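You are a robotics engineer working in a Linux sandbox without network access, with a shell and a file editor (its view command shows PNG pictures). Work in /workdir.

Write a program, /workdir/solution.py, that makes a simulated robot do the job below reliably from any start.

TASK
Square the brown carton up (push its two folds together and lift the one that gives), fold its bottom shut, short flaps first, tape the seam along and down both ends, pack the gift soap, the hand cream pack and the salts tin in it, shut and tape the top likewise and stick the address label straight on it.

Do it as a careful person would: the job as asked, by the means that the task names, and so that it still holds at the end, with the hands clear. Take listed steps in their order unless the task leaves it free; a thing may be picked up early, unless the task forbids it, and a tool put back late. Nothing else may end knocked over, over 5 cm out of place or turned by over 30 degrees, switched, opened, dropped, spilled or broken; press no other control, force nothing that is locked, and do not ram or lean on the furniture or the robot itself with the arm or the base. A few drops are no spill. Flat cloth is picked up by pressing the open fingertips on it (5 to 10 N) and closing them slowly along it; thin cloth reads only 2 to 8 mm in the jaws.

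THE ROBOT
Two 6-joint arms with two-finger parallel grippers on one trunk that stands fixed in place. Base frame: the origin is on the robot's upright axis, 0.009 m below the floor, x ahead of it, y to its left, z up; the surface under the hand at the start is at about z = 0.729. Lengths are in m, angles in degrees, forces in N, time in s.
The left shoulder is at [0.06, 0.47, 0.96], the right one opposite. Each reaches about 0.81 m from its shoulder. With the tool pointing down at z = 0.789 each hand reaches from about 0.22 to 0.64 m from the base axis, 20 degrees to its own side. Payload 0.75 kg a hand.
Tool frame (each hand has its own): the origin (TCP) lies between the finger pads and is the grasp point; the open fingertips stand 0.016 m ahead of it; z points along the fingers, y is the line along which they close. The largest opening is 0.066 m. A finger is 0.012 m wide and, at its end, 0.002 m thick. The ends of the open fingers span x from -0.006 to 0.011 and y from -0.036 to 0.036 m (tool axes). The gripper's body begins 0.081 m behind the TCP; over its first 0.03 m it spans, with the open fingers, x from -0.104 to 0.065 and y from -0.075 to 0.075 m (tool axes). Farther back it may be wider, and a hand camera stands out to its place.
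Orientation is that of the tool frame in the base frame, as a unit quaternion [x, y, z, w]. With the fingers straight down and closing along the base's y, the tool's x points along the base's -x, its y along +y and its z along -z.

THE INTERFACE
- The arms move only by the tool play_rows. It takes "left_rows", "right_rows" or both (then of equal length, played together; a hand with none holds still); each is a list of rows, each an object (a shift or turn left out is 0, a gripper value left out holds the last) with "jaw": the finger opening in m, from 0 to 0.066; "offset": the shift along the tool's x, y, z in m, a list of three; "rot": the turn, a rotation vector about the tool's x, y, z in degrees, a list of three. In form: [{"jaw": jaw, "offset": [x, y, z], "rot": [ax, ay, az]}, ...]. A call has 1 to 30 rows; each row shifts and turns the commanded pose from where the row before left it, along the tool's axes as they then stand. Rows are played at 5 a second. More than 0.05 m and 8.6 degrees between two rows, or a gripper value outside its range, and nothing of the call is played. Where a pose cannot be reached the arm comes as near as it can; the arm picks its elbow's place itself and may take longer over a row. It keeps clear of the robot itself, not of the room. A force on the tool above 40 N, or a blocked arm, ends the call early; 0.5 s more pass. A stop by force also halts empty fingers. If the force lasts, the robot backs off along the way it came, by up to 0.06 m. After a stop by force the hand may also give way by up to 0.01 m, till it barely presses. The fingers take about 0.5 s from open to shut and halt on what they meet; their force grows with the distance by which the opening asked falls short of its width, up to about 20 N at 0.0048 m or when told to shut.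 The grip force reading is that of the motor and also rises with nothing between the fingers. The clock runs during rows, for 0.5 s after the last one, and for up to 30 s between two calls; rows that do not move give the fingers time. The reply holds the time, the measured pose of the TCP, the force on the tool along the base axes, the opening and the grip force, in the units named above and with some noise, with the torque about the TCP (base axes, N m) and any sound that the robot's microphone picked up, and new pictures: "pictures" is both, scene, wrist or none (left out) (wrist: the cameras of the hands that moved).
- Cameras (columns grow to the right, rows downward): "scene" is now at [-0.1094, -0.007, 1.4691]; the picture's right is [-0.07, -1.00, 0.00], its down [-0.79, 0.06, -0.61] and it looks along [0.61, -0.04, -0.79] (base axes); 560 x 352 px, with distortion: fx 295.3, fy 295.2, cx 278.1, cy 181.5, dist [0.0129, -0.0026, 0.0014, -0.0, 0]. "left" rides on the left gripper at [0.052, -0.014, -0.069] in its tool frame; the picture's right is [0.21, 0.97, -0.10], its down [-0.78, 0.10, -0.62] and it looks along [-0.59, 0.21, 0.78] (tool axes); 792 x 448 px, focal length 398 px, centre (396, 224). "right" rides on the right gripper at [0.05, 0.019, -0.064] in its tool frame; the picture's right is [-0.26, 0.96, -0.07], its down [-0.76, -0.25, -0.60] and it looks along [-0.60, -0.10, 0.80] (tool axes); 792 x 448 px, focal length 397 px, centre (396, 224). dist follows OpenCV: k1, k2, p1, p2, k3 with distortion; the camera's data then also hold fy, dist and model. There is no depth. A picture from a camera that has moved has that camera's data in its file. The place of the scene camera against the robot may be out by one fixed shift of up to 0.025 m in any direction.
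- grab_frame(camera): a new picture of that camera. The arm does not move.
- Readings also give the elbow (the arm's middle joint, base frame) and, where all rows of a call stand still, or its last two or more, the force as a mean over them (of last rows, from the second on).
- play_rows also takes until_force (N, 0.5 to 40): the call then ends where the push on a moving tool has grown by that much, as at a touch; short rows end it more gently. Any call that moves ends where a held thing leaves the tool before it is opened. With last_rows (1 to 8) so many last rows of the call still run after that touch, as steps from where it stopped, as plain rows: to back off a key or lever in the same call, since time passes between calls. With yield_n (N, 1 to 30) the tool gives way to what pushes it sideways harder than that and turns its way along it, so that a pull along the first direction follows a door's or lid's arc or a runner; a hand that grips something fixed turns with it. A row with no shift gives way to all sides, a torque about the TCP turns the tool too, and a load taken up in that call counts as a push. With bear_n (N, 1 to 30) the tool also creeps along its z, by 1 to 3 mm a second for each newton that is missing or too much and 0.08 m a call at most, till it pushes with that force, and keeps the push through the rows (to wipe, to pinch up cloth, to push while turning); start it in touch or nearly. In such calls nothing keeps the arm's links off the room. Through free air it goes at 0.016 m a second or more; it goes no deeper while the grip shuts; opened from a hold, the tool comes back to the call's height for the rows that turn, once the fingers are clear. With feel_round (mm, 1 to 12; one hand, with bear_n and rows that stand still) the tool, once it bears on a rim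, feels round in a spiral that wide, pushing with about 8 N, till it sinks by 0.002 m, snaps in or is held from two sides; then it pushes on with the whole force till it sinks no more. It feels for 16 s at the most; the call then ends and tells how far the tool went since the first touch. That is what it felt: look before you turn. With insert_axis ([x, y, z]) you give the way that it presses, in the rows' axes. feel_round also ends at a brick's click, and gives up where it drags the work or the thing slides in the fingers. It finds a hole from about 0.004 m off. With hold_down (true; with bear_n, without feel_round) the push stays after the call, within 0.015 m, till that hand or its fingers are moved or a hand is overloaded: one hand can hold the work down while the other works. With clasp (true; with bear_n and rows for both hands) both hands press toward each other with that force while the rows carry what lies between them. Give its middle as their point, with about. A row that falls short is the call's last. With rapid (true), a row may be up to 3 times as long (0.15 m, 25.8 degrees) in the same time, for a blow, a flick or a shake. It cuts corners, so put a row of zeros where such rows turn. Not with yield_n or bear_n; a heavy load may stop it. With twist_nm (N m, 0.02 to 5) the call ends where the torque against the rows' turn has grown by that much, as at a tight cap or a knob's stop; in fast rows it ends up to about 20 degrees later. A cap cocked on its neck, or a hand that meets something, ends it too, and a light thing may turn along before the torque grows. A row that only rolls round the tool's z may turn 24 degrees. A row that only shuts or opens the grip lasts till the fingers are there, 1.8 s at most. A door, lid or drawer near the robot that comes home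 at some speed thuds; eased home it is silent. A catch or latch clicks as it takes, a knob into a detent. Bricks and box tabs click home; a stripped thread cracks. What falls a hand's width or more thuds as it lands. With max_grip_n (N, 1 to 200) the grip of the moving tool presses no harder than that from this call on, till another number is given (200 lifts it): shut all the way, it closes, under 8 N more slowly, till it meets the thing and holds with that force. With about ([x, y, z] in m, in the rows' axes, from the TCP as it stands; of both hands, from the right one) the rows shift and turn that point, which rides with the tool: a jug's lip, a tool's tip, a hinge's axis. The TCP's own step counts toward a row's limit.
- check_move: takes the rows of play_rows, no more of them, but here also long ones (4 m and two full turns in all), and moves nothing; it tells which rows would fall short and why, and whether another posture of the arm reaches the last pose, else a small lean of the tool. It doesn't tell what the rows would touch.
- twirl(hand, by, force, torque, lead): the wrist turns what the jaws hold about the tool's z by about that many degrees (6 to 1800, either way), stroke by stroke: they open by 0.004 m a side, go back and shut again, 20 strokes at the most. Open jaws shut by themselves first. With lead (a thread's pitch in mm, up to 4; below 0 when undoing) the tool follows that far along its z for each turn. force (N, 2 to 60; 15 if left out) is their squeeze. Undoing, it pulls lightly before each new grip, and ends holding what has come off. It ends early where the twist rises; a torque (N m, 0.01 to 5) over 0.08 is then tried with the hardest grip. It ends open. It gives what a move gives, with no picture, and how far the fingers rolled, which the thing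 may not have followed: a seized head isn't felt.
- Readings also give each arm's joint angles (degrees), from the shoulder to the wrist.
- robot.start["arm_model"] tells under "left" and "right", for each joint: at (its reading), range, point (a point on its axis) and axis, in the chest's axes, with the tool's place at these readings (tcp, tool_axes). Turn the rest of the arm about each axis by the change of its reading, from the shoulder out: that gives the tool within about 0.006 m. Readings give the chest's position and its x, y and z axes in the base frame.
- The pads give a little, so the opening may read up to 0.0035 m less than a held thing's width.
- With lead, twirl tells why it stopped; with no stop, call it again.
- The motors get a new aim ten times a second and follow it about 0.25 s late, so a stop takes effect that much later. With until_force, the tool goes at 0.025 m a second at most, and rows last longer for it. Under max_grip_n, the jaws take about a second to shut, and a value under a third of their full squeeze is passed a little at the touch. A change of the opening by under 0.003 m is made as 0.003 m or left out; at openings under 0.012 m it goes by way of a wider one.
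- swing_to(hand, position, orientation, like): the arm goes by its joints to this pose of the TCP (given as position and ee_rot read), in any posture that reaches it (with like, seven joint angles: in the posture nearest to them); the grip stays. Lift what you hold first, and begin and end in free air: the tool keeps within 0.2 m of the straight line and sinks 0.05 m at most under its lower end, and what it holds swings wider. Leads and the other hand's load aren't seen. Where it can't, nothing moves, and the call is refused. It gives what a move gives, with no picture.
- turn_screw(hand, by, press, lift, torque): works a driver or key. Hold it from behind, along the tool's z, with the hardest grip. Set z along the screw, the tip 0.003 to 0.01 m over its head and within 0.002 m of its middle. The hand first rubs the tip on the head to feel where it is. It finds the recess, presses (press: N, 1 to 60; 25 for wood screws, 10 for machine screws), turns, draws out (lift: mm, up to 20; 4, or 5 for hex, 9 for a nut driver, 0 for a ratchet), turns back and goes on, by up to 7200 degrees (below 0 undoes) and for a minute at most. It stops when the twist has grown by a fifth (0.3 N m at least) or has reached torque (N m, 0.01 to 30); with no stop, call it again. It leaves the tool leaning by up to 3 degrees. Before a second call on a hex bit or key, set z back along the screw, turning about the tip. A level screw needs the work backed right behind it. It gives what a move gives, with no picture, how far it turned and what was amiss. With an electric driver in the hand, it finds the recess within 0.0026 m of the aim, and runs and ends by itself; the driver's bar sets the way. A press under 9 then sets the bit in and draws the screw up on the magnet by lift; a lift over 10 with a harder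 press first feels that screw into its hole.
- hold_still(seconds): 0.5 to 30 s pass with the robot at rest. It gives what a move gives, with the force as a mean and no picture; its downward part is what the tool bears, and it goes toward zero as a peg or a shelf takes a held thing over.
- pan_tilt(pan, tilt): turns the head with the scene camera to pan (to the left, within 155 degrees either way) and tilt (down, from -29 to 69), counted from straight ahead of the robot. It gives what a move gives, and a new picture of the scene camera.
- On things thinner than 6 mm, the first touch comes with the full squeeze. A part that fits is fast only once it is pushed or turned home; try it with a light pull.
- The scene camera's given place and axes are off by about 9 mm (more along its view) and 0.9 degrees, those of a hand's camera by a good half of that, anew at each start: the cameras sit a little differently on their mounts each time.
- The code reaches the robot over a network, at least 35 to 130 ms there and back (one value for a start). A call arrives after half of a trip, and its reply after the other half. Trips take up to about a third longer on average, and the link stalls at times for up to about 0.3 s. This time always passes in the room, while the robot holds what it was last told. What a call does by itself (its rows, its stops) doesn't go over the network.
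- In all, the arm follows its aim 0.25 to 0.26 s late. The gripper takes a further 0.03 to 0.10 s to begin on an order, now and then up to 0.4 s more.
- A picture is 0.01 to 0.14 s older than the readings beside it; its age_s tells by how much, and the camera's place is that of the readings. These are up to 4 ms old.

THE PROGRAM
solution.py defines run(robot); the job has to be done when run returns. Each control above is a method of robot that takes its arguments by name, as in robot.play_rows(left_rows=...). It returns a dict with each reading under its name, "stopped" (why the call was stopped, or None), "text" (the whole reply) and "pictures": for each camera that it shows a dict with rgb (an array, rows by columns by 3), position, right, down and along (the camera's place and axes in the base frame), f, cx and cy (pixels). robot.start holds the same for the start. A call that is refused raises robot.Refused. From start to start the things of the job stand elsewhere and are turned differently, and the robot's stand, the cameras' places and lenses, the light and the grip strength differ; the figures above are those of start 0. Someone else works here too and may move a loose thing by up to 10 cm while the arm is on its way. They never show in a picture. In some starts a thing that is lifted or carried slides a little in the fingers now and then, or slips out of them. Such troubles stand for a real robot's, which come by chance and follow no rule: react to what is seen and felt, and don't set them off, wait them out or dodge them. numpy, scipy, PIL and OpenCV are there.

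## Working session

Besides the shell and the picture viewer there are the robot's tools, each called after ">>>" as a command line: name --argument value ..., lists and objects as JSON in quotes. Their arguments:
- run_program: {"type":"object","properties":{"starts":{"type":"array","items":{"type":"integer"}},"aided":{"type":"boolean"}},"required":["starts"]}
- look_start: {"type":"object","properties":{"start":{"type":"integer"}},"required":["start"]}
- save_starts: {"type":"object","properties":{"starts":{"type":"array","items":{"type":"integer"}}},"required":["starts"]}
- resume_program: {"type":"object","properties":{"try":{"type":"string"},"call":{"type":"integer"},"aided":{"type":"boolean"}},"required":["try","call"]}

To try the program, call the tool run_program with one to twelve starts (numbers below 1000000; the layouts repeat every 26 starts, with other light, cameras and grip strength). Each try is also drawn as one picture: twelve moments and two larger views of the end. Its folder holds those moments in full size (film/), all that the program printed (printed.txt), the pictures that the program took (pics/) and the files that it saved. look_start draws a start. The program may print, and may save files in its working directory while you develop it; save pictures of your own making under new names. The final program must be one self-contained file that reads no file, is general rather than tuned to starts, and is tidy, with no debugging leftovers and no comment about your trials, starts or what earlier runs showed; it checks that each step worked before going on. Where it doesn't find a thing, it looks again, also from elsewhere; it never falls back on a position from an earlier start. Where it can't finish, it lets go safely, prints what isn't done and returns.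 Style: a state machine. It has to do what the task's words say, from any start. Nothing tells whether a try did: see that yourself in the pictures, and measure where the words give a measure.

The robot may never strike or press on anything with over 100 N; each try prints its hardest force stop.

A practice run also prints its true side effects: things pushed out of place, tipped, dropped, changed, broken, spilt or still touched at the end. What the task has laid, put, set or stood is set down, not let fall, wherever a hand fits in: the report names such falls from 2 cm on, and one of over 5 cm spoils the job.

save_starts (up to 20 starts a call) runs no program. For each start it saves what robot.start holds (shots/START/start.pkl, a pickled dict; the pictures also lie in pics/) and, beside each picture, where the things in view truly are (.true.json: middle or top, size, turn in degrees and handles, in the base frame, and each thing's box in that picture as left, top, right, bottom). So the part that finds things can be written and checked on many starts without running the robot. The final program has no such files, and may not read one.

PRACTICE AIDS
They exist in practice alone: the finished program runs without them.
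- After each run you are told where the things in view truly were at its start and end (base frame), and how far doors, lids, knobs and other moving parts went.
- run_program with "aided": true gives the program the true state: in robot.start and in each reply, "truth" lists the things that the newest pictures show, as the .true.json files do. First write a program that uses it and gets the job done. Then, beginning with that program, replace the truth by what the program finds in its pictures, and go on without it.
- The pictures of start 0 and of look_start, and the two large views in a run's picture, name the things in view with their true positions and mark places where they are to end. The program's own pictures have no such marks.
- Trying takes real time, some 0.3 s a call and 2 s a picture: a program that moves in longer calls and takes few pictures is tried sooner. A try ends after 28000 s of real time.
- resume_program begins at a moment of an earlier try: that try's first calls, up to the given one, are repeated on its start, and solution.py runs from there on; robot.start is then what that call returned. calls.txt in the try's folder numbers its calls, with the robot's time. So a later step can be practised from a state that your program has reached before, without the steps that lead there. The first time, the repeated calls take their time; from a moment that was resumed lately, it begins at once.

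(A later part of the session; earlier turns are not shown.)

View /workdir/tmp/a.png

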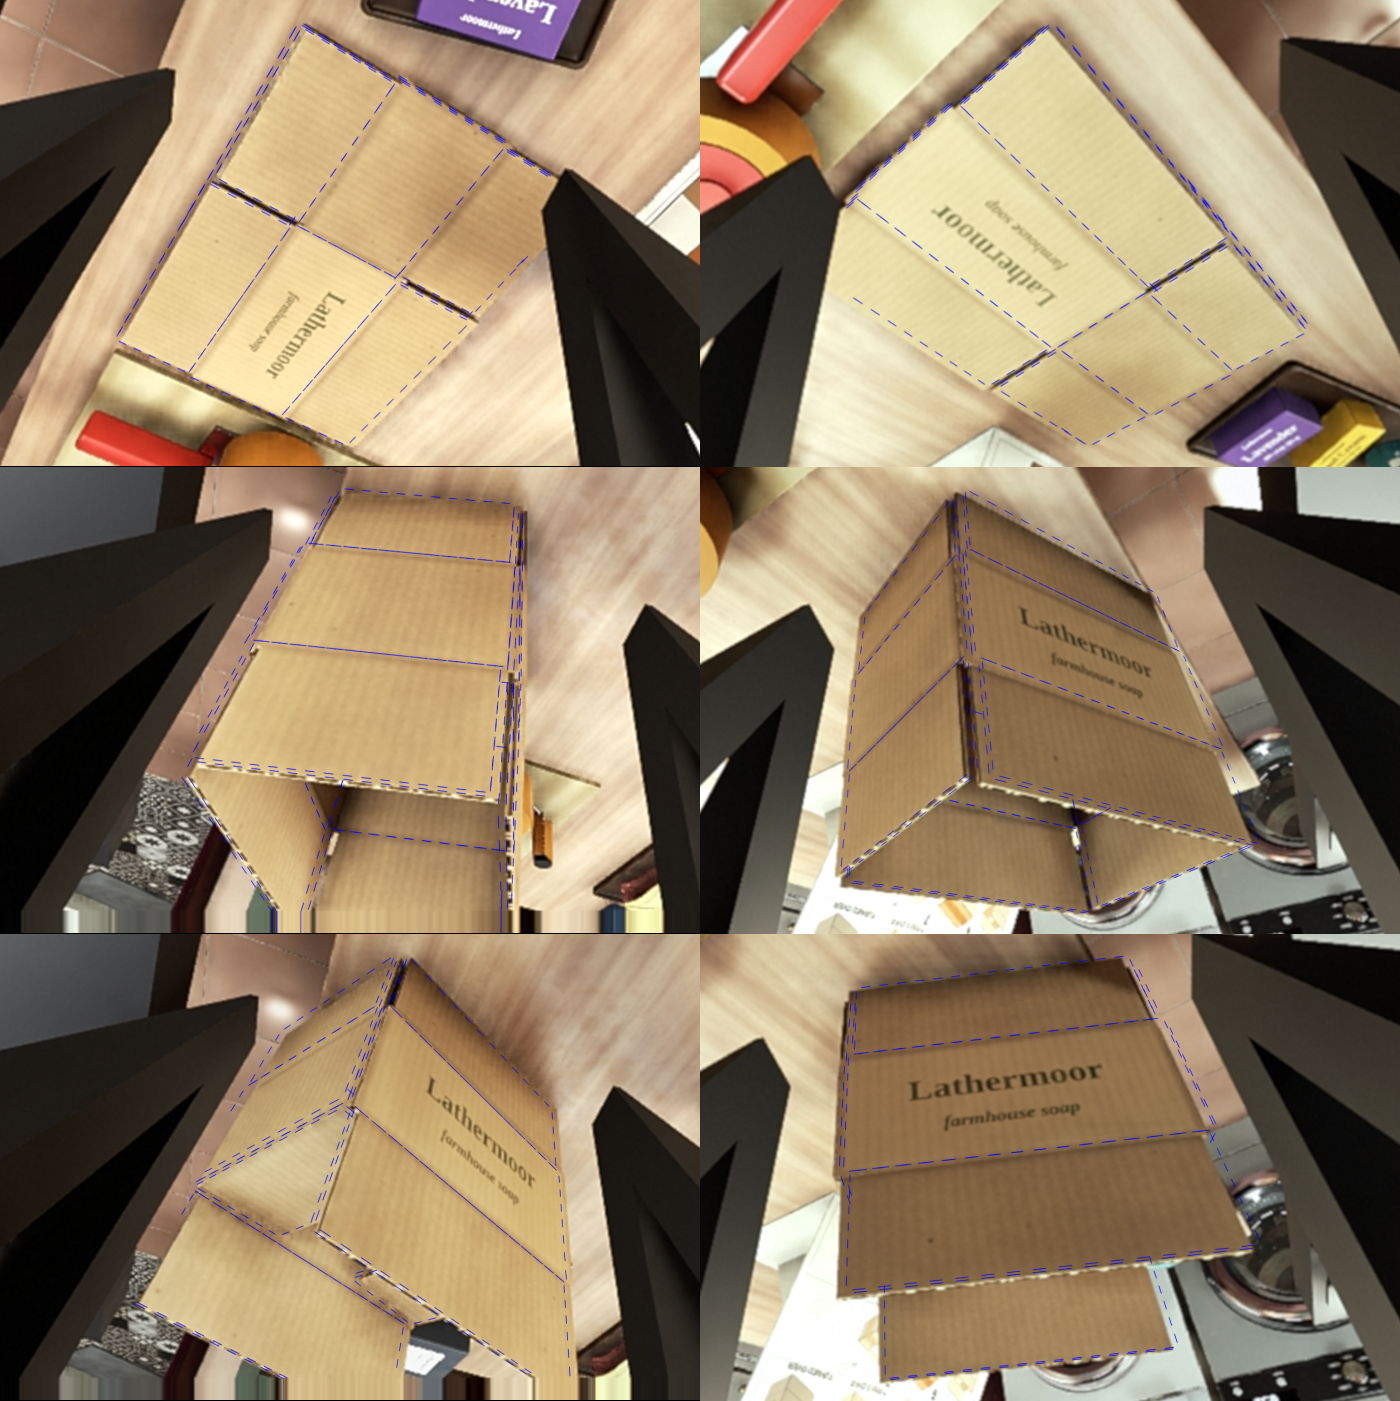

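```bash
cd /workdir && wc -l src/*.py dev/*.py && cat src/30_eyes.py src/35_fitting.py src/40_things.py
```

```text
   107 src/10_geometry.py
   265 src/20_arms.py
   208 src/30_eyes.py
   108 src/35_fitting.py
    64 src/40_things.py
   551 src/60_job.py
   115 dev/aid.py
    89 dev/devtools.py
   137 dev/harness.py
   108 dev/kin.py
   122 dev/look.py
   155 dev/motion.py
    11 dev/nocal.py
     9 dev/peek.py
    13 dev/x.py
    25 dev/x1.py
    43 dev/x2.py
    17 dev/x3.py
    33 dev/x_flip.py
    33 dev/x_stroke.py
  2213 total
# ---------------------------------------------------------------- the cameras and their calibration

SURVEY_POSTURES = [[10, -5, 105, 5, 80, -50], [40, 25, 70, 0, 55, -135], [70, 35, 70, -50, 75, -145],
                   [70, 45, 55, -60, 75, -95], [60, -10, 135, -90, 25, -85], [80, 10, 115, -60, 80, -15],
                   [60, 35, 50, 5, 100, 35], [55, 0, 115, 10, 40, 55], [15, 0, 125, 80, 20, 105], [30, 35, 75, 60, 80, 30]]
# How far the joints' zeros, a hand camera's mount and the arm's lean, and the scene camera's mount, may be out.
ARM_SPREAD = vec(0.5, 0.5, 0.5, 2.5, 2.5, 2.5, 0.003, 0.003, 0.005, 0.3, 0.3, 0.3, 0.5, 0.5)
HEAD_SPREAD = vec(0.008, 0.008, 0.012, 0.8, 0.8, 0.8)


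class View:
    """A picture without lens distortion, and the place of its camera."""

    def __init__(self, camera, picture, joints=None):
        self.camera, self.joints = camera, joints
        self.lens = np.array([[picture["f"], 0, picture["cx"]], [0, picture.get("fy", picture["f"]), picture["cy"]], [0, 0, 1]])
        self.rgb = np.ascontiguousarray(picture["rgb"])
        if "dist" in picture:
            self.rgb = cv2.undistort(self.rgb, self.lens, np.array(picture["dist"], float))
        axes = np.column_stack([picture["right"], picture["down"], picture["along"]])
        self.given = self.place = pose(picture["position"], Rotation.from_matrix(axes).as_matrix())

    def project(self, points):
        seen = apply(inverse(self.place), points) @ self.lens.T
        return seen[..., :2] / np.maximum(seen[..., 2:], 0.01)

    def cover(self, bodies):
        """Which pixels show one of the convex bodies."""
        mask = np.zeros(self.rgb.shape[:2], np.uint8)
        for body in bodies:
            if apply(inverse(self.place), body)[:, 2].max() > 0.02:
                cv2.fillConvexPoly(mask, cv2.convexHull(np.round(self.project(body)).astype(np.int32)), 1)
        return mask

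    def shows(self, points):
        """Which points are in the picture and not behind the robot."""
        pixels = self.project(points).astype(np.float32)
        hidden = cv2.remap(self.hidden, pixels[None], None, cv2.INTER_NEAREST, borderValue=1)[0]
        return (hidden == 0) & (apply(inverse(self.place), points)[:, 2] > 0.02)

    def slopes(self):
        """How brightness and two colour ratios change along the columns and along the rows."""
        logs = np.log(cv2.GaussianBlur(self.rgb.astype(np.float32), (0, 0), 0.7) + 25)
        channels = logs @ np.float32([[0.33, 0.33, 0.33], [2, -2, 0], [0.75, 0.75, -1.5]]).T
        return [cv2.Sobel(channels, -1, *order, scale=0.125) * (self.hidden == 0)[..., None] for order in ((1, 0), (0, 1))]

    def rays(self, pixels):
        flat = (np.asarray(pixels, float) - self.lens[:2, 2]) / np.diag(self.lens)[:2]
        return np.concatenate([flat, np.ones_like(flat[..., :1])], -1) @ self.place[:3, :3].T

    def hit(self, pixels, z):
        """Where the pixels' rays come to a height."""
        rays = self.rays(pixels)
        return self.place[:3, 3] + rays * (z - self.place[2, 3]) / np.minimum(rays[..., 2:], -1e-3)

    def flatten(self, image, plane, size, step):
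        """The image as it lies on the x-y plane of a pose: x along the columns, the origin in the middle."""
        x, y = np.meshgrid(*[np.arange(-s / 2, s / 2 + step / 2, step) for s in size])
        pixels = self.project(apply(plane, np.dstack([x, y, 0 * x]))).astype(np.float32)
        return cv2.remap(image, pixels[..., 0], pixels[..., 1], cv2.INTER_LINEAR)


def landmarks(view, mask, table):
    """Distinct spots of a picture, found as it is and as seen from above: directions and descriptors."""
    grey = cv2.cvtColor(view.rgb, cv2.COLOR_RGB2GRAY)
    sift = cv2.SIFT_create(1500, contrastThreshold=0.012)
    plane, size, step = pose((0.55, 0, table), turn(EX, 180)), vec(0.8, 1.4), 0.001
    top_mask = cv2.erode((view.flatten(mask * 255, plane, size, step) == 255).astype(np.uint8), np.ones((9, 9)))
    spots, looks = sift.detectAndCompute(grey, mask)
    top_spots, top_looks = sift.detectAndCompute(view.flatten(cv2.GaussianBlur(grey, (0, 0), 0.7), plane, size, step), top_mask)
    pixels = [s.pt for s in spots] + [view.project(apply(plane, [*(vec(*s.pt) * step - size / 2), 0])) for s in top_spots]
    looks = np.vstack([np.zeros((0, 128), np.float32)] + [d for d in (looks, top_looks) if d is not None])
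    return (np.reshape(pixels, (-1, 2)) - view.lens[:2, 2]) / np.diag(view.lens)[:2], np.sqrt(looks / looks.sum(1, keepdims=True))


def chain_landmarks(found):
    """Matches landmarks across the pictures; gives each sighting's picture, direction, point and descriptor."""
    first = np.cumsum([0] + [len(directions) for directions, _ in found])
    links = []
    for i, j in itertools.combinations([k for k, (directions, _) in enumerate(found) if len(directions) > 20], 2):
        alike = found[i][1] @ found[j][1].T
        a, b = np.arange(len(alike)), alike.argmax(1)
        best, mutual = alike[a, b], alike.max(0)[b] == alike[a, b]
        alike[a, b] = 0
        sure = mutual & (1 - best < 0.6 * (1 - alike.max(1)))
        a, b = a[sure], b[sure]
        if len(a) >= 20:
            agree = cv2.findEssentialMat(found[i][0][a], found[j][0][b], np.eye(3), cv2.RANSAC, 0.999, 0.003)[1]
            if agree is not None and agree.sum() >= 18:
                links += list(np.c_[a + first[i], b + first[j]][agree.ravel() > 0])
    if len(links) < 500:
        raise Trouble("the pictures have too little in common to calibrate the arms")
    graph = sparse.coo_matrix((np.ones(len(links)), np.transpose(links)), shape=(first[-1],) * 2)
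    point = connected_components(graph, directed=False)[1]
    kept = np.bincount(point)[point] >= 3
    picture = np.repeat(np.arange(len(found)), np.diff(first))
    directions, looks = map(np.vstack, zip(*found))
    return picture[kept], directions[kept], np.unique(point[kept], return_inverse=True)[1], looks[kept]


def gather(shape, index, values):
    total = np.zeros(tuple(shape) + values.shape[1:])
    np.add.at(total, index, values)
    return total


def bundle_adjust(places, spread, picture, direction, point):
    """Fits the landmarks and the parameters of places(), which gives all camera poses, to the sightings.

    Gives the parameters, and for each sighting its landmark's place and whether that is sound."""
    x = np.zeros(len(spread))
    V = places(x)
    n, m = len(V), point.max() + 1
    rays = np.einsum("nij,nj->ni", V[picture, :3, :3], np.c_[direction, np.ones(len(point))])
    rays /= np.linalg.norm(rays, axis=1, keepdims=True)
    across = np.eye(3) - 0.999 * rays[:, :, None] * rays[:, None, :]
    X = np.linalg.solve(gather([m], point, across), gather([m], point, across @ (V[picture, :3, 3] + 0.4 * rays)[..., None]))
    for scale in (30, 20, 10, 5, 3, 2, 1, 1, 0.7, 0.7):
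        back = np.linalg.inv(places(x))
        D = np.array([(back @ places(x + d))[:, [0, 1, 2, 2, 0, 1], [3, 3, 3, 1, 2, 0]].ravel() for d in np.eye(len(x)) * 1e-4]).T / 1e-4
        seen = (back[picture, :3, :3] @ X[point])[..., 0] + back[picture, :3, 3]
        depth = np.maximum(seen[:, 2:], 0.03)
        miss = 400 * (direction - seen[:, :2] / depth)
        error = np.linalg.norm(miss, axis=1)
        weight = ((seen[:, 2] > 0.03) / (1 + (error / scale) ** 2) ** 0.75)[:, None, None]
        J = np.concatenate([np.tile(np.eye(2), (len(point), 1, 1)), -(seen[:, :2] / depth)[..., None]], 2) * weight * 400 / depth[..., None]
        by_view = np.concatenate([-J, np.cross(J, seen[:, None])], 2)
        by_point = J @ back[picture, :3, :3]
        view_t, point_t, miss = by_view.transpose(0, 2, 1), by_point.transpose(0, 2, 1), miss[..., None] * weight
        doubt = np.linalg.inv(gather([m], point, point_t @ by_point) + 30 * np.eye(3))
        pull = gather([m], point, point_t @ miss)
        W = gather([m, n], (point, picture), view_t @ by_point).reshape(m, 6 * n, 3)
        S = sparse.block_diag(gather([n], picture, view_t @ by_view)).toarray() - np.tensordot(W @ doubt, W, ([0, 2], [0, 2]))
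        g = gather([n], picture, view_t @ miss).ravel() - (W @ (doubt @ pull)).sum(0).ravel()
        step = np.linalg.solve(D.T @ S @ D / 10 + np.diag(spread ** -2.0), D.T @ g / 10 - x / spread ** 2)
        x, X = x + step, X + doubt @ (pull - ((D @ step) @ W)[..., None])
    if np.median(error) > 1.2:
        raise Trouble("the pictures do not agree on the arms' calibration")
    DEV.log("ba", len(point), m, np.percentile(error, [25, 50, 75]), np.bincount(picture[error < 1], minlength=n))  #D
    return x, X[point, :, 0], (error < 1.5) & (np.trace(doubt, axis1=1, axis2=2) < 0.004 ** 2)[point]


class Eyes:
    """Takes pictures whose cameras stand where the calibration puts them."""

    def __init__(self, arms):
        self.arms = arms
        self.mount = {camera: np.eye(4) for camera in ("left", "right", "scene")}  # true camera in the given one
        self.on_tool = {}

    def place(self, view):
        view.place = view.given @ self.mount[view.camera]
        if view.camera in SIDE:
            view.place = self.arms[view.camera].misreading(view.joints) @ view.place
        return view.place

    def look(self, camera):
        picture = self.arms.call("grab_frame", camera=camera)["pictures"][camera]
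        view = View(camera, picture, self.arms[camera].read_joints if camera in SIDE else None)
        self.place(view)
        view.hidden = view.cover([part for hand, arm in self.arms.items() for part in arm.parts()[:2 if hand == camera else None]])
        return view

    def calibrate(self, views, scene, table):
        """Finds the joints' zeros, the arms' lean and the cameras' mounts from pictures of the table."""
        arms, masks = self.arms, {}
        for hand in SIDE:
            usual = np.median([v.rgb.max(2) for v in views if v.camera == hand], axis=0).astype(np.uint8)
            masks[hand] = cv2.erode((cv2.medianBlur(usual, 15) > 0.4 * np.percentile(usual, 70)).astype(np.uint8), np.ones((17, 17)))

        def places(x):
            for hand, own in zip(SIDE, x.reshape(2, -1)):
                arms[hand].zero, self.mount[hand] = own[:6], pose(own[6:9], spin(own[9:12]))
                arms[hand].base = placed(shoulder(hand), spin([*own[12:], 0]), shoulder(hand))
            return np.array([self.place(view) for view in views])

        *sightings, looks = chain_landmarks([landmarks(view, masks[view.camera], table) for view in views])
        x, points, sound = bundle_adjust(places, np.tile(ARM_SPREAD, 2), *sightings)
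        places(x)
        DEV.log("cal", *[fmt(v * np.r_[[1] * 6, [1e3] * 3, [1] * 5], 1) for v in x.reshape(2, -1)]); DEV.keep["points"] = np.unique(points[sound], axis=0)  #D
        for view in views:
            self.on_tool[view.camera] = inverse(arms[view.camera].reach(view.joints + arms[view.camera].zero)) @ view.place
        for arm in arms.values():
            arm.aim_joints = arm.aim_joints + arm.zero
            arm.aim = arm.reach(arm.aim_joints)
        self.calibrate_scene(scene, table, points[sound], looks[sound])

    def calibrate_scene(self, view, table, points, looks):
        directions, own = landmarks(view, np.ones(view.rgb.shape[:2], np.uint8), table)
        pixels = directions * np.diag(view.lens)[:2] + view.lens[:2, 2]
        alike, x = own @ looks.T, np.zeros(6)

        def misfit(x):
            self.mount["scene"] = pose(x[:3], spin(x[3:]))
            self.place(view)
            miss = view.project(points[b]) - pixels[a]
            return np.r_[(miss / np.sqrt(1 + (miss ** 2).sum(1, keepdims=True) * (3 / window) ** 2)).ravel(), x / HEAD_SPREAD]

        for window in (25, 10, 5, 3):
            near = alike * (spatial.distance.cdist(pixels, view.project(points)) < window)
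            a = np.flatnonzero(near.max(1) > 0.88)
            b = near.argmax(1)[a]
            x = optimize.least_squares(misfit, x, x_scale=HEAD_SPREAD).x
        misfit(x)
        DEV.log("scene", len(a), fmt(x * np.r_[[1e3] * 3, 1, 1, 1], 1), np.percentile(np.linalg.norm(view.project(points[b]) - pixels[a], axis=1), [25, 50, 75]))  #D


# ---------------------------------------------------------------- fitting shapes to pictures
# A shape is a list of prisms; a prism is its two end polygons, as an array of 2 x corners x 3.

FAINT_EDGE = 0.035


def slab(T, xs, ys, zs):
    return apply(T, box(xs, ys, zs)[[[0, 4, 6, 2], [1, 5, 7, 3]]])


def drum(T, centre, radius, zs):
    around = np.linspace(0, 2 * math.pi, 24, endpoint=False)
    return apply(T, [np.c_[radius * np.cos(around), radius * np.sin(around), np.full(24, z)] + centre for z in zs])


def faces(prism):
    """The outward normals and offsets of a prism's sides and, last, its ends."""
    low, high = prism
    points = np.vstack([low, low[:1], high[:1]])
    normals = np.vstack([np.cross(np.roll(low, -1, 0) - low, high - low), (high - low)[:2]])
    normals *= np.sign(((points - prism.mean((0, 1))) * normals).sum(1, keepdims=True)) / np.linalg.norm(normals, axis=1, keepdims=True)
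    return normals, (normals * points).sum(1)


def behind(shape, eye, points):
    """Which points the shape hides from the eye."""
    hidden = np.zeros(len(points), bool)
    for normals, offsets in map(faces, shape):
        rate = (points - eye) @ normals.T + 1e-12
        crossing = (offsets - 0.0004 - normals @ eye) / rate
        hidden |= np.where(rate < 0, crossing, 0).max(1) < np.where(rate > 0, crossing, 1).min(1)
    return hidden


def edge_pieces(shape, view, length=12):
    """Cuts the shape's edges into pieces of so many pixels. Gives those in sight: two corner numbers, the share between them, its span."""
    eye, edges, first = view.place[:3, 3], [], 0
    for prism in shape:
        n, (normals, offsets) = prism.shape[1], faces(prism)
        k, front = np.arange(n), (normals @ eye > offsets)[:n]
        rim = np.c_[k, (k + 1) % n]
        edges.append(first + np.vstack([rim, rim + n, np.c_[k, k + n][(n == 4) | (front != np.roll(front, 1))]]))
        first += 2 * n
    edges, corners = np.vstack(edges), corners_of(shape)
    ends = corners[edges]
    size = np.linalg.norm(ends[:, 1] - ends[:, 0], axis=1)
    counts = np.minimum(np.ceil(np.linalg.norm(view.project(ends[:, 1]) - view.project(ends[:, 0]), axis=1) / length), 16).astype(int) * (size > 0.0045)
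    a, b = np.repeat(edges, counts, 0).T
    span = 1 / np.repeat(counts, counts)[:, None]
    share = (np.arange(len(a)) - np.repeat(np.cumsum(counts) - counts, counts) + 0.5)[:, None] * span
    points = corners[a] * (1 - share) + corners[b] * share
    seen = view.shows(points) & ~behind(shape, eye, points)
    return a[seen], b[seen], share[seen], span[seen]


def corners_of(shape):
    return np.vstack([prism.reshape(-1, 3) for prism in shape])


def edge_profiles(view, shape, changes, bins):
    """For each piece of edge: how the changes of the corners move it, and where across it the picture has edges.

    Both are in units of how far that piece may move."""
    a, b, share, span = edge_pieces(shape, view)
    if not len(a):
        return np.zeros((0, len(changes))), np.zeros((0, bins)), np.zeros(0)
    at = lambda corners, share: view.project(corners[..., a, :] * (1 - share) + corners[..., b, :] * share)
    corners = corners_of(shape)
    middle, along = at(corners, share), at(corners, share + span / 2) - at(corners, share - span / 2)
    across = along[:, ::-1] * (1, -1) / (np.linalg.norm(along, axis=1, keepdims=True) + 1e-9)
    motion = ((at(corners + 0.01 * changes, share) - middle) * across).sum(2).T / 0.01
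    leeway = np.maximum(np.linalg.norm(motion, axis=1, keepdims=True), 5)
    line = middle[:, None] + np.linspace(-2.5, 2.5, bins)[:, None] * (leeway * across)[:, None]
    pixels = (line + np.linspace(-0.4, 0.4, 5)[:, None, None, None] * along[:, None]).astype(np.float32)
    slope = sum(cv2.remap(image, part, None, cv2.INTER_LINEAR) * weight[:, None, None] for part in pixels for image, weight in zip(view.slopes, across.T / 5))
    power = (slope ** 2).sum(2)
    peaks = power / (power + FAINT_EDGE ** 2) * (power >= ndimage.maximum_filter1d(power, 3))
    return motion / leeway, peaks, leeway[:, 0]


def fit_shape(views, shape_of, guess, spread, scales=(1, 0.35, 0.1)):
    """Seeks the parameters, about so far from the guess, at which the shape's edges lie on those of the pictures.

    Gives them and the share of the edges that the pictures bear out."""
    random, x, spread, support = np.random.default_rng(0), vec(*guess), vec(*spread), 0.0
    for scale in scales:
        shape, bins = shape_of(x), 61 + int(100 * scale)
        changes = np.array([corners_of(shape_of(x + d)) - corners_of(shape) for d in np.diag(0.01 * spread)]) * 100 * scale
        motion, peaks, leeway = map(np.concatenate, zip(*[edge_profiles(view, shape, changes, bins) for view in views]))
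        if len(peaks) < 12:
            return x, 0.0
        rows, per_unit = np.arange(len(peaks)) * bins, (bins - 1) / 5
        best = np.vstack([0 * x, random.normal(0, 1, (1200, len(x))) * random.uniform(0.3, 1.1, (1200, 1))])
        for blur, stride in ((0.3, 0.4), (0.2, 0.2), (0.13, 0.1), (0.13, 0.03)):
            merit = ndimage.gaussian_filter1d(peaks, blur * per_unit) * blur * per_unit * 2.5
            merit = np.tanh(merit).ravel().astype(np.float32)
            for _ in range(3):
                steps = random.normal(0, stride, (200, len(x))) * random.choice([0, 1, 1, 3], (200, len(x)), p=[0.5, 0.2, 0.2, 0.1])
                tried = np.vstack([best, best[random.integers(0, 20, 200)] + steps])
                place = np.clip((tried @ motion.T + 2.5) * per_unit + 0.5, 0, bins - 1).astype(int)
                score = merit[rows + place].sum(1) - 0.002 * len(peaks) * (((x - guess) / spread + tried * scale) ** 2).sum(1)
                best = tried[np.argsort(-score)[:20]]
        x = x + best[0] * scale * spread
        miss = (np.linspace(-2.5, 2.5, bins) - (motion @ best[0])[:, None]) * leeway[:, None]
        support = (peaks * (np.abs(miss) < 1.5)).max(1).mean()
    return x, support


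# ---------------------------------------------------------------- the things

LONG, SHORT, TALL, FLAP, CARD, SLOT = 0.22, 0.15, 0.101, 0.075, 0.0035, 0.004
FAR, LEFT, NEAR, RIGHT = range(4)
LOWER, UPPER = range(2)
GOODS = ("gift soap", "hand cream pack", "salts tin")
# In the tape gun's frame, x points to its nose and y toward the roll.
ROLLER, ROLLER_RADIUS = vec(0.141, -0.050, 0), 0.0123
ROLL, ROLL_RADIUS = vec(0.036, 0.009, 0), 0.053


class Block:
    """A thing that stands level, as the box round it."""

    def __init__(self, middle, yaw, size):
        self.place, self.size = pose(middle, turn(EZ, yaw)), np.array(size, float)

    @property
    def middle(self):
        return self.place[:3, 3]

    def gap(self, points):
        """How far the nearest of the points is from it, seen from above; below zero within it."""
        beyond = np.abs(apply(inverse(self.place), np.atleast_2d(points)))[:, :2] - self.size[:2] / 2
        return (np.linalg.norm(np.maximum(beyond, 0), axis=1) + np.minimum(beyond.max(1), 0)).min()


class Carton:
    """The carton's walls and flaps. Its x runs along the long walls and its z along the tube."""

    def __init__(self, place, angle):
        self.place, self.angle = place, angle
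        self.flaps = np.zeros((2, 4))  # how far each is folded in, by end and side

    @property
    def middle(self):
        return self.place[:3, 3]

    def corners(self):
        """The creases between the walls, half way along the tube; side k runs from corner k to the next."""
        across = SHORT / 2 * level(180 - self.angle)
        return apply(self.place, [a * LONG / 2 * EX + b * across for a, b in ((1, -1), (1, 1), (-1, 1), (-1, -1))])

    def hinge(self, side, end=UPPER):
        """The frame of a flap's hinge: x inward, z out of the tube."""
        a, b = self.corners()[[side, (side + 1) % 4]]
        inward, out = unit(np.cross(self.place[:3, 2], b - a)), self.place[:3, 2] * (2 * end - 1)
        height = TALL / 2 - CARD * (side in (NEAR, FAR))
        return pose((a + b) / 2 + height * out, np.column_stack([inward, np.cross(out, inward), out]))

    def top(self):
        """The frame of the shut upper face."""
        return self.place @ pose((0, 0, TALL / 2 + CARD / 2))

    def shape(self):
        parts = []
        for side in range(4):
            half = (SHORT, LONG)[side % 2] / 2
            hinges = [self.hinge(side, end) for end in (LOWER, UPPER)]
            parts.append(slab(hinges[UPPER], (-CARD, 0), (-half, half), (-np.linalg.norm((hinges[UPPER] - hinges[LOWER])[:3, 3]), 0)))
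            parts += [slab(hinge @ pose(R=turn(EY, fold)), (-CARD, 0), (SLOT - half, half - SLOT), (0, FLAP)) for hinge, fold in zip(hinges, self.flaps[:, side])]
        return parts
```

```bash
cd /workdir && cat dev/aid.py off.py && cat dev/harness.py
```

```text
# ---------------- truth in place of perception
def tr(name):
    return DEV.truth.get(name) or DEV.truth.get("brown carton " + name)


def true_carton(like, truth=None, fresh=None):
    truth = truth or DEV.truth; fresh = {k: truth[k] for k in (fresh or DEV.fresh)}
    if sum("wall" in k for k in fresh) == 0: fresh = truth
    g = lambda n: fresh.get("brown carton " + n)
    a = np.mean([180 - g(n)["now"] if n == "back wall" else g(n)["now"] for n in ("left wall", "right wall", "back wall") if g(n)])
    M = Carton(np.eye(4), a); c = M.corners(); P, Q = [], []
    for side, (n, corner) in enumerate((("left", 1), ("back", 2), ("right", 3), ("front", None))):
        w = g(n + " wall") or (fresh.get("brown carton") if n == "front" else None)
        if w:
            P.append((c[side] + c[(side + 1) % 4]) / 2 - CARD / 2 * M.hinge(side)[:3, 0]); Q.append(w["centre"])
            if corner:
                for e in (-0.1, 0.1):
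                    P.append(c[corner] + e * EZ); Q.append(np.array(w["pivot"]) - e * np.array(w["axis"]))
    P, Q = np.array(P), np.array(Q); R = Rotation.align_vectors(Q - Q.mean(0), P - P.mean(0))[0].as_matrix()
    M.place = pose(Q.mean(0) - R @ P.mean(0), R)
    options = [Carton(M.place @ pose(R=F), b) for F, b in ((np.eye(3), a), (turn(EZ, 180), a), (turn(EX, 180), 180 - a), (turn(EY, 180), 180 - a))]
    C = max(options, key=lambda C: np.trace(C.place[:3, :3].T @ like.place[:3, :3])) if like else options[0]
    for side, n in enumerate(("left", "back", "right", "front")):
        for end, e in enumerate(("bottom", "top")):
            f = truth.get("brown carton %s %s flap" % (n, e))
            if f:
                k = min(itertools.product(range(2), range(4)), key=lambda k: np.linalg.norm((C.hinge(k[1], k[0]) - M.hinge(side, end))[:3, 3]))
                C.flaps[k] = f["now"]
    return C


def describe(C):
    z = C.place[:3, 2]; tilt = math.degrees(math.acos(min(1, np.abs(C.place[2, :3]).max())))
    return "%s y%.0f t%.0f a%.0f" % (fmt(C.middle, 0, 1e3), heading(C.place[:, 0]), tilt, C.angle) + (" FLNR " + fmt(C.flaps[UPPER]) if np.abs(C.flaps[UPPER]).max() > 3 else "")


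def st(tag):
    DEV.snap("scene", tag)
    DEV.log(tag, describe(true_carton(DEV.job.carton)))


def true_gun(job):
    g = DEV.fresh.get("red tape gun")
    if not g: return None
    G = job.arms["right"].pose @ inverse(GUN_GRASP)
    a = unit(G[:3, :3] @ vec(-0.094, -0.018, 0)); b = unit(np.array(g["handles"][0]) - g["centre"])
    return pose(g["centre"] + job.bias, spin(np.degrees(np.cross(a, b))) @ G[:3, :3])


def gun(tag):
    job = DEV.job; G = true_gun(job); a = job.arms["right"]; D = GUN_GRASP @ inverse(a.pose) @ G
    DEV.log(tag, "roller", fmt(apply(inverse(job.carton.top()) @ G, ROLLER), 0, 1e3), "slip", fmt(apply(D, GUN_GRASP[:3, 3]) - GUN_GRASP[:3, 3], 0, 1e3), fmt(rotvec(D[:3, :3])), "j%.1f" % (a.opening * 1e3), job.arms.heard.replace("rip", "r").replace(", ", "")); job.arms.heard = ""


def good(name, tag):
    job = DEV.job; DEV.snap("left", tag); t = tr(name); a = job.arms["left"]; c = t["centre"] + job.bias
    DEV.log(name[:5], tag, "hand", fmt(apply(inverse(a.pose), c), 0, 1e3), "box", fmt(apply(inverse(job.carton.place), c)[:2], 0, 1e3), "foot %.0f" % (1e3 * (t["foot_top_z"][0] + job.bias[2] - job.table)), "tilt", t.get("tilt"), "j%.1f" % (a.opening * 1e3))


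def label(tag):
    job = DEV.job; DEV.snap("scene", tag); t = tr("address label"); top = job.carton.top()
    DEV.log(tag, fmt(apply(inverse(top), t["centre"] + job.bias), 0, 1e3), "yaw %.0f" % wrap(t["yaw"] + 90 - heading(top[:, 0]), 180), "tilt", t.get("tilt"), "z", fmt(t["foot_top_z"] + job.bias[2] - top[2, 3], 0, 1e3), describe(true_carton(job.carton))[:17])
    for h in SIDE: DEV.snap(h, tag)


DEV.label = label; DEV.st = st; DEV.gun = gun; DEV.good = good


class Aid:
    def survey(self, views, scene):
        self.table = tr("tape board")["foot_top_z"][0]
        h = DEV.keep["points"][:, 2] - self.table
        self.bias = (np.median(h[(h > 0.009) & (h < 0.021)]) - 0.0125) * EZ
        self.table += self.bias[2]
        DEV.snap("scene")
        self.carton = true_carton(None)
        self.see_things()

    def see_carton(self, *hands):
        for h in hands: self.eyes.look(h)
        self.eyes.look("scene")
        if globals().get("DRY"): return self.carton
        self.carton = true_carton(self.carton)
        self.carton.place = shifted(self.carton.place, self.bias)
        DEV.log("seen", describe(self.carton))
        if not hasattr(self, "tray"): self.see_things()
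        return self.carton

    def see_things(self):
        B = lambda t: Block(t["centre"] + self.bias, t["yaw"], t["size"])
        self.tray, self.board = B(tr("order tray")), B(tr("tape board"))
        self.gun = B(tr("red tape gun")).place
        self.goods = {g: B(tr(g)) for g in GOODS}

    def see_good(self, name):
        self.eyes.look("scene"); t = tr(name)
        self.goods[name] = Block(t["centre"] + self.bias, t.get("yaw", 0), t["size"])
        return self.goods[name]

    def see_label(self):
        self.eyes.look("scene"); t = tr("address label")
        return pose(t["centre"] + self.bias, turn(EZ, wrap(t["yaw"] + 90, 180)))

    def see_gun(self):
        self.eyes.look("right"); t = tr("red tape gun"); self.gun = pose(t["centre"] + self.bias, turn(EZ, t["yaw"]))

    def see_held_gun(self):
        DEV.snap("right", "held")
        return self.gun_in_hand if globals().get("DRY") else inverse(self.arms["right"].pose) @ true_gun(self)


for _k, _v in vars(Aid).items():
    if not _k.startswith("_") and not hasattr(Job, _k): setattr(Job, _k, _v)
"""offline helpers: the program's module, and views of a recorded run placed by that run's calibration"""
import sys; sys.path.insert(0,'/workdir')
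import show, pickle, subprocess, numpy as np, cv2, dry, os
np.set_printoptions(precision=4, suppress=True, linewidth=180)
_p='/workdir/tmp/_off%d.py'%os.getpid()
subprocess.run(['/workdir/mk.py','-o',_p]+(['aid'] if os.path.exists('/workdir/dev/aid.py') else []),check=True)
S = dry.module(_p); os.remove(_p)
def record(run): return pickle.load(open(show.rundir(run)+'/dev.pkl','rb'))
def job_of(d, call=None):
    class R: start=[p['reading'] for p in d['pics'] if 'left_position' in p['reading']][0]
    job=S.Job(R); S.DEV.job=job
    S.thaw(d['snaps'][max(c for c in d['snaps'] if call is None or c<=call)],job); return job
def view_of(job,p):
    pic=dict(p['pic'],rgb=cv2.imdecode(p['png'],1)[:,:,::-1])
    for a in job.arms.values(): a.read(p['reading'])
    job.arms.call=lambda *a,**k: dict(pictures={p['cam']:pic})
    v=job.eyes.look(p['cam']); del job.arms.call; return v
def pic(d,call): return min(d['pics'],key=lambda p:abs(p['call']-call))
def dump(ims,cols=3,w=475):
    ims=[cv2.resize(i,None,fx=w/i.shape[1],fy=w/i.shape[1],interpolation=cv2.INTER_AREA if w<i.shape[1] else cv2.INTER_CUBIC) for i in ims]
    cv2.imwrite('/workdir/tmp/a.png',show.mosaic([i[:,:,::-1] if i.ndim==3 else np.dstack([i]*3) for i in ims],cols))

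def draw(v,shape,col=(0,255,0),im=None,z=1):
    if im is None: im=cv2.resize(v.rgb,None,fx=z,fy=z,interpolation=cv2.INTER_CUBIC)
    z=im.shape[1]/v.rgb.shape[1]; a,b,t,sp=S.edge_pieces(shape,v); C=S.corners_of(shape)
    P=[(v.project(C[a]*(1-u)+C[b]*u)+0.5)*z-0.5 for u in (t-sp/4,t+sp/4)]
    for p,q in zip(*P): cv2.line(im,tuple((p*16).astype(int)),tuple((q*16).astype(int)),col,1,cv2.LINE_AA,4)
    return im
def crop(v,im,shape,m=0.1,asp=1.5):
    z=im.shape[1]/v.rgb.shape[1]; P=np.clip(v.project(S.corners_of(shape)),0,v.rgb.shape[1::-1])*z; c=(P.min(0)+P.max(0))/2; w=max(np.ptp(P[:,0]),np.ptp(P[:,1])*asp,20)*(1+m)
    return cv2.getRectSubPix(im,(int(w),int(w/asp)),tuple(np.round(c)))
def true_carton(job,p):
    C=S.true_carton(job.carton,p['truth'],p['fresh']); C.place=S.shifted(C.place,job.bias); return C


# ================================================================ development harness (not in the final program)
import sys, pickle, os, traceback, time, base64, zlib, copy


def freeze(o):
    if isinstance(o, View): return None
    if isinstance(o, Arms): return ("@Arms", {h: freeze(a) for h, a in o.items()}, o.heard)
    if type(o).__module__ == Job.__module__ and hasattr(o, "__dict__"):
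        return ("@obj", type(o).__name__, {k: freeze(v) for k, v in vars(o).items() if not (k in ("arms", "eyes") and not isinstance(o, Job))})
    if isinstance(o, dict): return {k: freeze(v) for k, v in o.items()}
    if isinstance(o, list): return [freeze(v) for v in o]
    return copy.deepcopy(o)


def thaw(o, job):
    if isinstance(o, tuple) and len(o) and isinstance(o[0], str) and o[0] == "@Arms":
        for h, a in o[1].items(): vars(job.arms[h]).update(a[2])
        job.arms.heard = o[2]
        return job.arms
    if isinstance(o, tuple) and len(o) and isinstance(o[0], str) and o[0] == "@obj":
        x = job if o[1] == "Job" else job.eyes if o[1] == "Eyes" else object.__new__(globals()[o[1]])
        vars(x).update({k: thaw(v, job) for k, v in o[2].items()})
        return x
    if isinstance(o, dict): return {k: thaw(v, job) for k, v in o.items()}
    if isinstance(o, list): return [thaw(v, job) for v in o]
    return o


def fmt(v, n=0, k=1):
    return ",".join("%.*f" % (n, x * k) for x in np.ravel(v))


class Dev:
    def __init__(self):
        self.rec, self.lines, self.pics, self.calls, self.truth, self.fresh, self.keep, self.job, self.snaps = [], [], [], 0, {}, {}, {}, None, {}
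        self.now = {}

    def wrap(self, robot):
        dev = self

        class W:
            Refused = robot.Refused
            start = robot.start

            def __getattr__(self, name):
                def call(**kw):
                    dev.calls += 1
                    try:
                        r = getattr(robot, name)(**kw)
                    except robot.Refused as e:
                        dev.log("REFUSED", name, e)
                        raise
                    dev.seen(r)
                    dev.rec.append(dict(call=dev.calls, what=(name, {k: len(v) if k.endswith("_rows") else v for k, v in kw.items()}), state=dev.job and dev.job.state,
                                        reply={k: v for k, v in r.items() if k not in ("pictures", "text") or k == "text" and r.get("stopped")}))
                    if dev.job:
                        for h, a in dev.job.arms.items():
                            if h + "_position" in r: a.read(r)
                        dev.mark()
                    if r.get("heard") and str(r["heard"]).strip("[]', rip"): dev.log("heard", r["heard"])
                    if r.get("stopped"): dev.log("STOPPED", r["stopped"])
                    return r
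                return call
        self.robot = W()
        self.seen(robot.start)
        return self.robot

    def mark(self):
        self.snaps[self.calls] = freeze(self.job)

    def seen(self, r):
        self.now = {**self.now, **r}
        if r.get("truth"):
            self.fresh = {t["name"]: t for t in r["truth"]}
            self.truth.update(self.fresh)
        for cam, p in (r.get("pictures") or {}).items():
            self.pics.append(dict(call=self.calls, cam=cam, tag=self.job.state if self.job else "", truth=dict(self.truth), fresh=list(self.fresh),
                                  reading={k: v for k, v in self.now.items() if k not in ("pictures", "truth", "text", "arm_model")},
                                  png=cv2.imencode(".png", p["rgb"][:, :, ::-1])[1], pic={k: v for k, v in p.items() if k != "rgb"}))

    def log(self, *a):
        with np.printoptions(precision=4, suppress=True, linewidth=200):
            self.lines.append("[%d] " % self.calls + " ".join(("%.4f" % x if isinstance(x, float) else str(x)) for x in a))

    def snap(self, cam="scene", tag=""):
        v = self.job.eyes.look(cam)
        self.pics[-1]["tag"] += ":" + tag
        return v

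    def state(self, tag, hands=("left", "right")):
        for h in hands:
            a = self.job.arms[h]; M = a.pose
            self.log(tag, h[0], "p", fmt(M[:3, 3], 0, 1e3), "e", fmt((M - a.aim)[:3, 3], 1, 1e3), "r", fmt(rotvec(M[:3, :3] @ a.aim[:3, :3].T)),
                     "F", fmt(self.now[h + "_contact_force"]), "j%.1f" % (a.opening * 1000))

    def save(self):
        pickle.dump(dict(rec=self.rec, pics=self.pics, snaps=self.snaps, keep=self.keep, truth0=RESUME["truth"] if RESUME else {}), open("dev.pkl", "wb"))
        open("log.txt", "w").write("\n".join(self.lines) + "\n")


DEV = Dev()


class Halt(BaseException):
    pass


def enter(job):
    DEV.mark()
    DEV.log("==", job.state, "t=%.0f" % DEV.now.get("time_s", 0))
    if job.state in STOP and DEV.rec: raise Halt()


def run(robot):
    if RESUME:
        DEV.calls = RESUME["call"]; DEV.truth = dict(RESUME["truth"])
    robot = DEV.wrap(robot)
    try:
        if RESUME: robot.start = DEV.now = {**RESUME["reading"], **robot.start}
        job = DEV.job = Job(robot)
        if RESUME:
            thaw(RESUME["job"], job)
            job.state = FIRST or job.state; job.visits = collections.Counter(job.visits)
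        if hasattr(job, "work"):
            job.work()
        else:
            while job.state:
                enter(job); job.visits[job.state] += 1
                job.state = getattr(job, job.state)()
    except Halt:
        pass
    except Exception:
        DEV.log("TROUBLE", " ".join("%s:%d" % (f.name, f.lineno) for f in traceback.extract_tb(sys.exc_info()[2])[1:]), repr(sys.exc_info()[1]))
        print("ERR")
    DEV.save()
```

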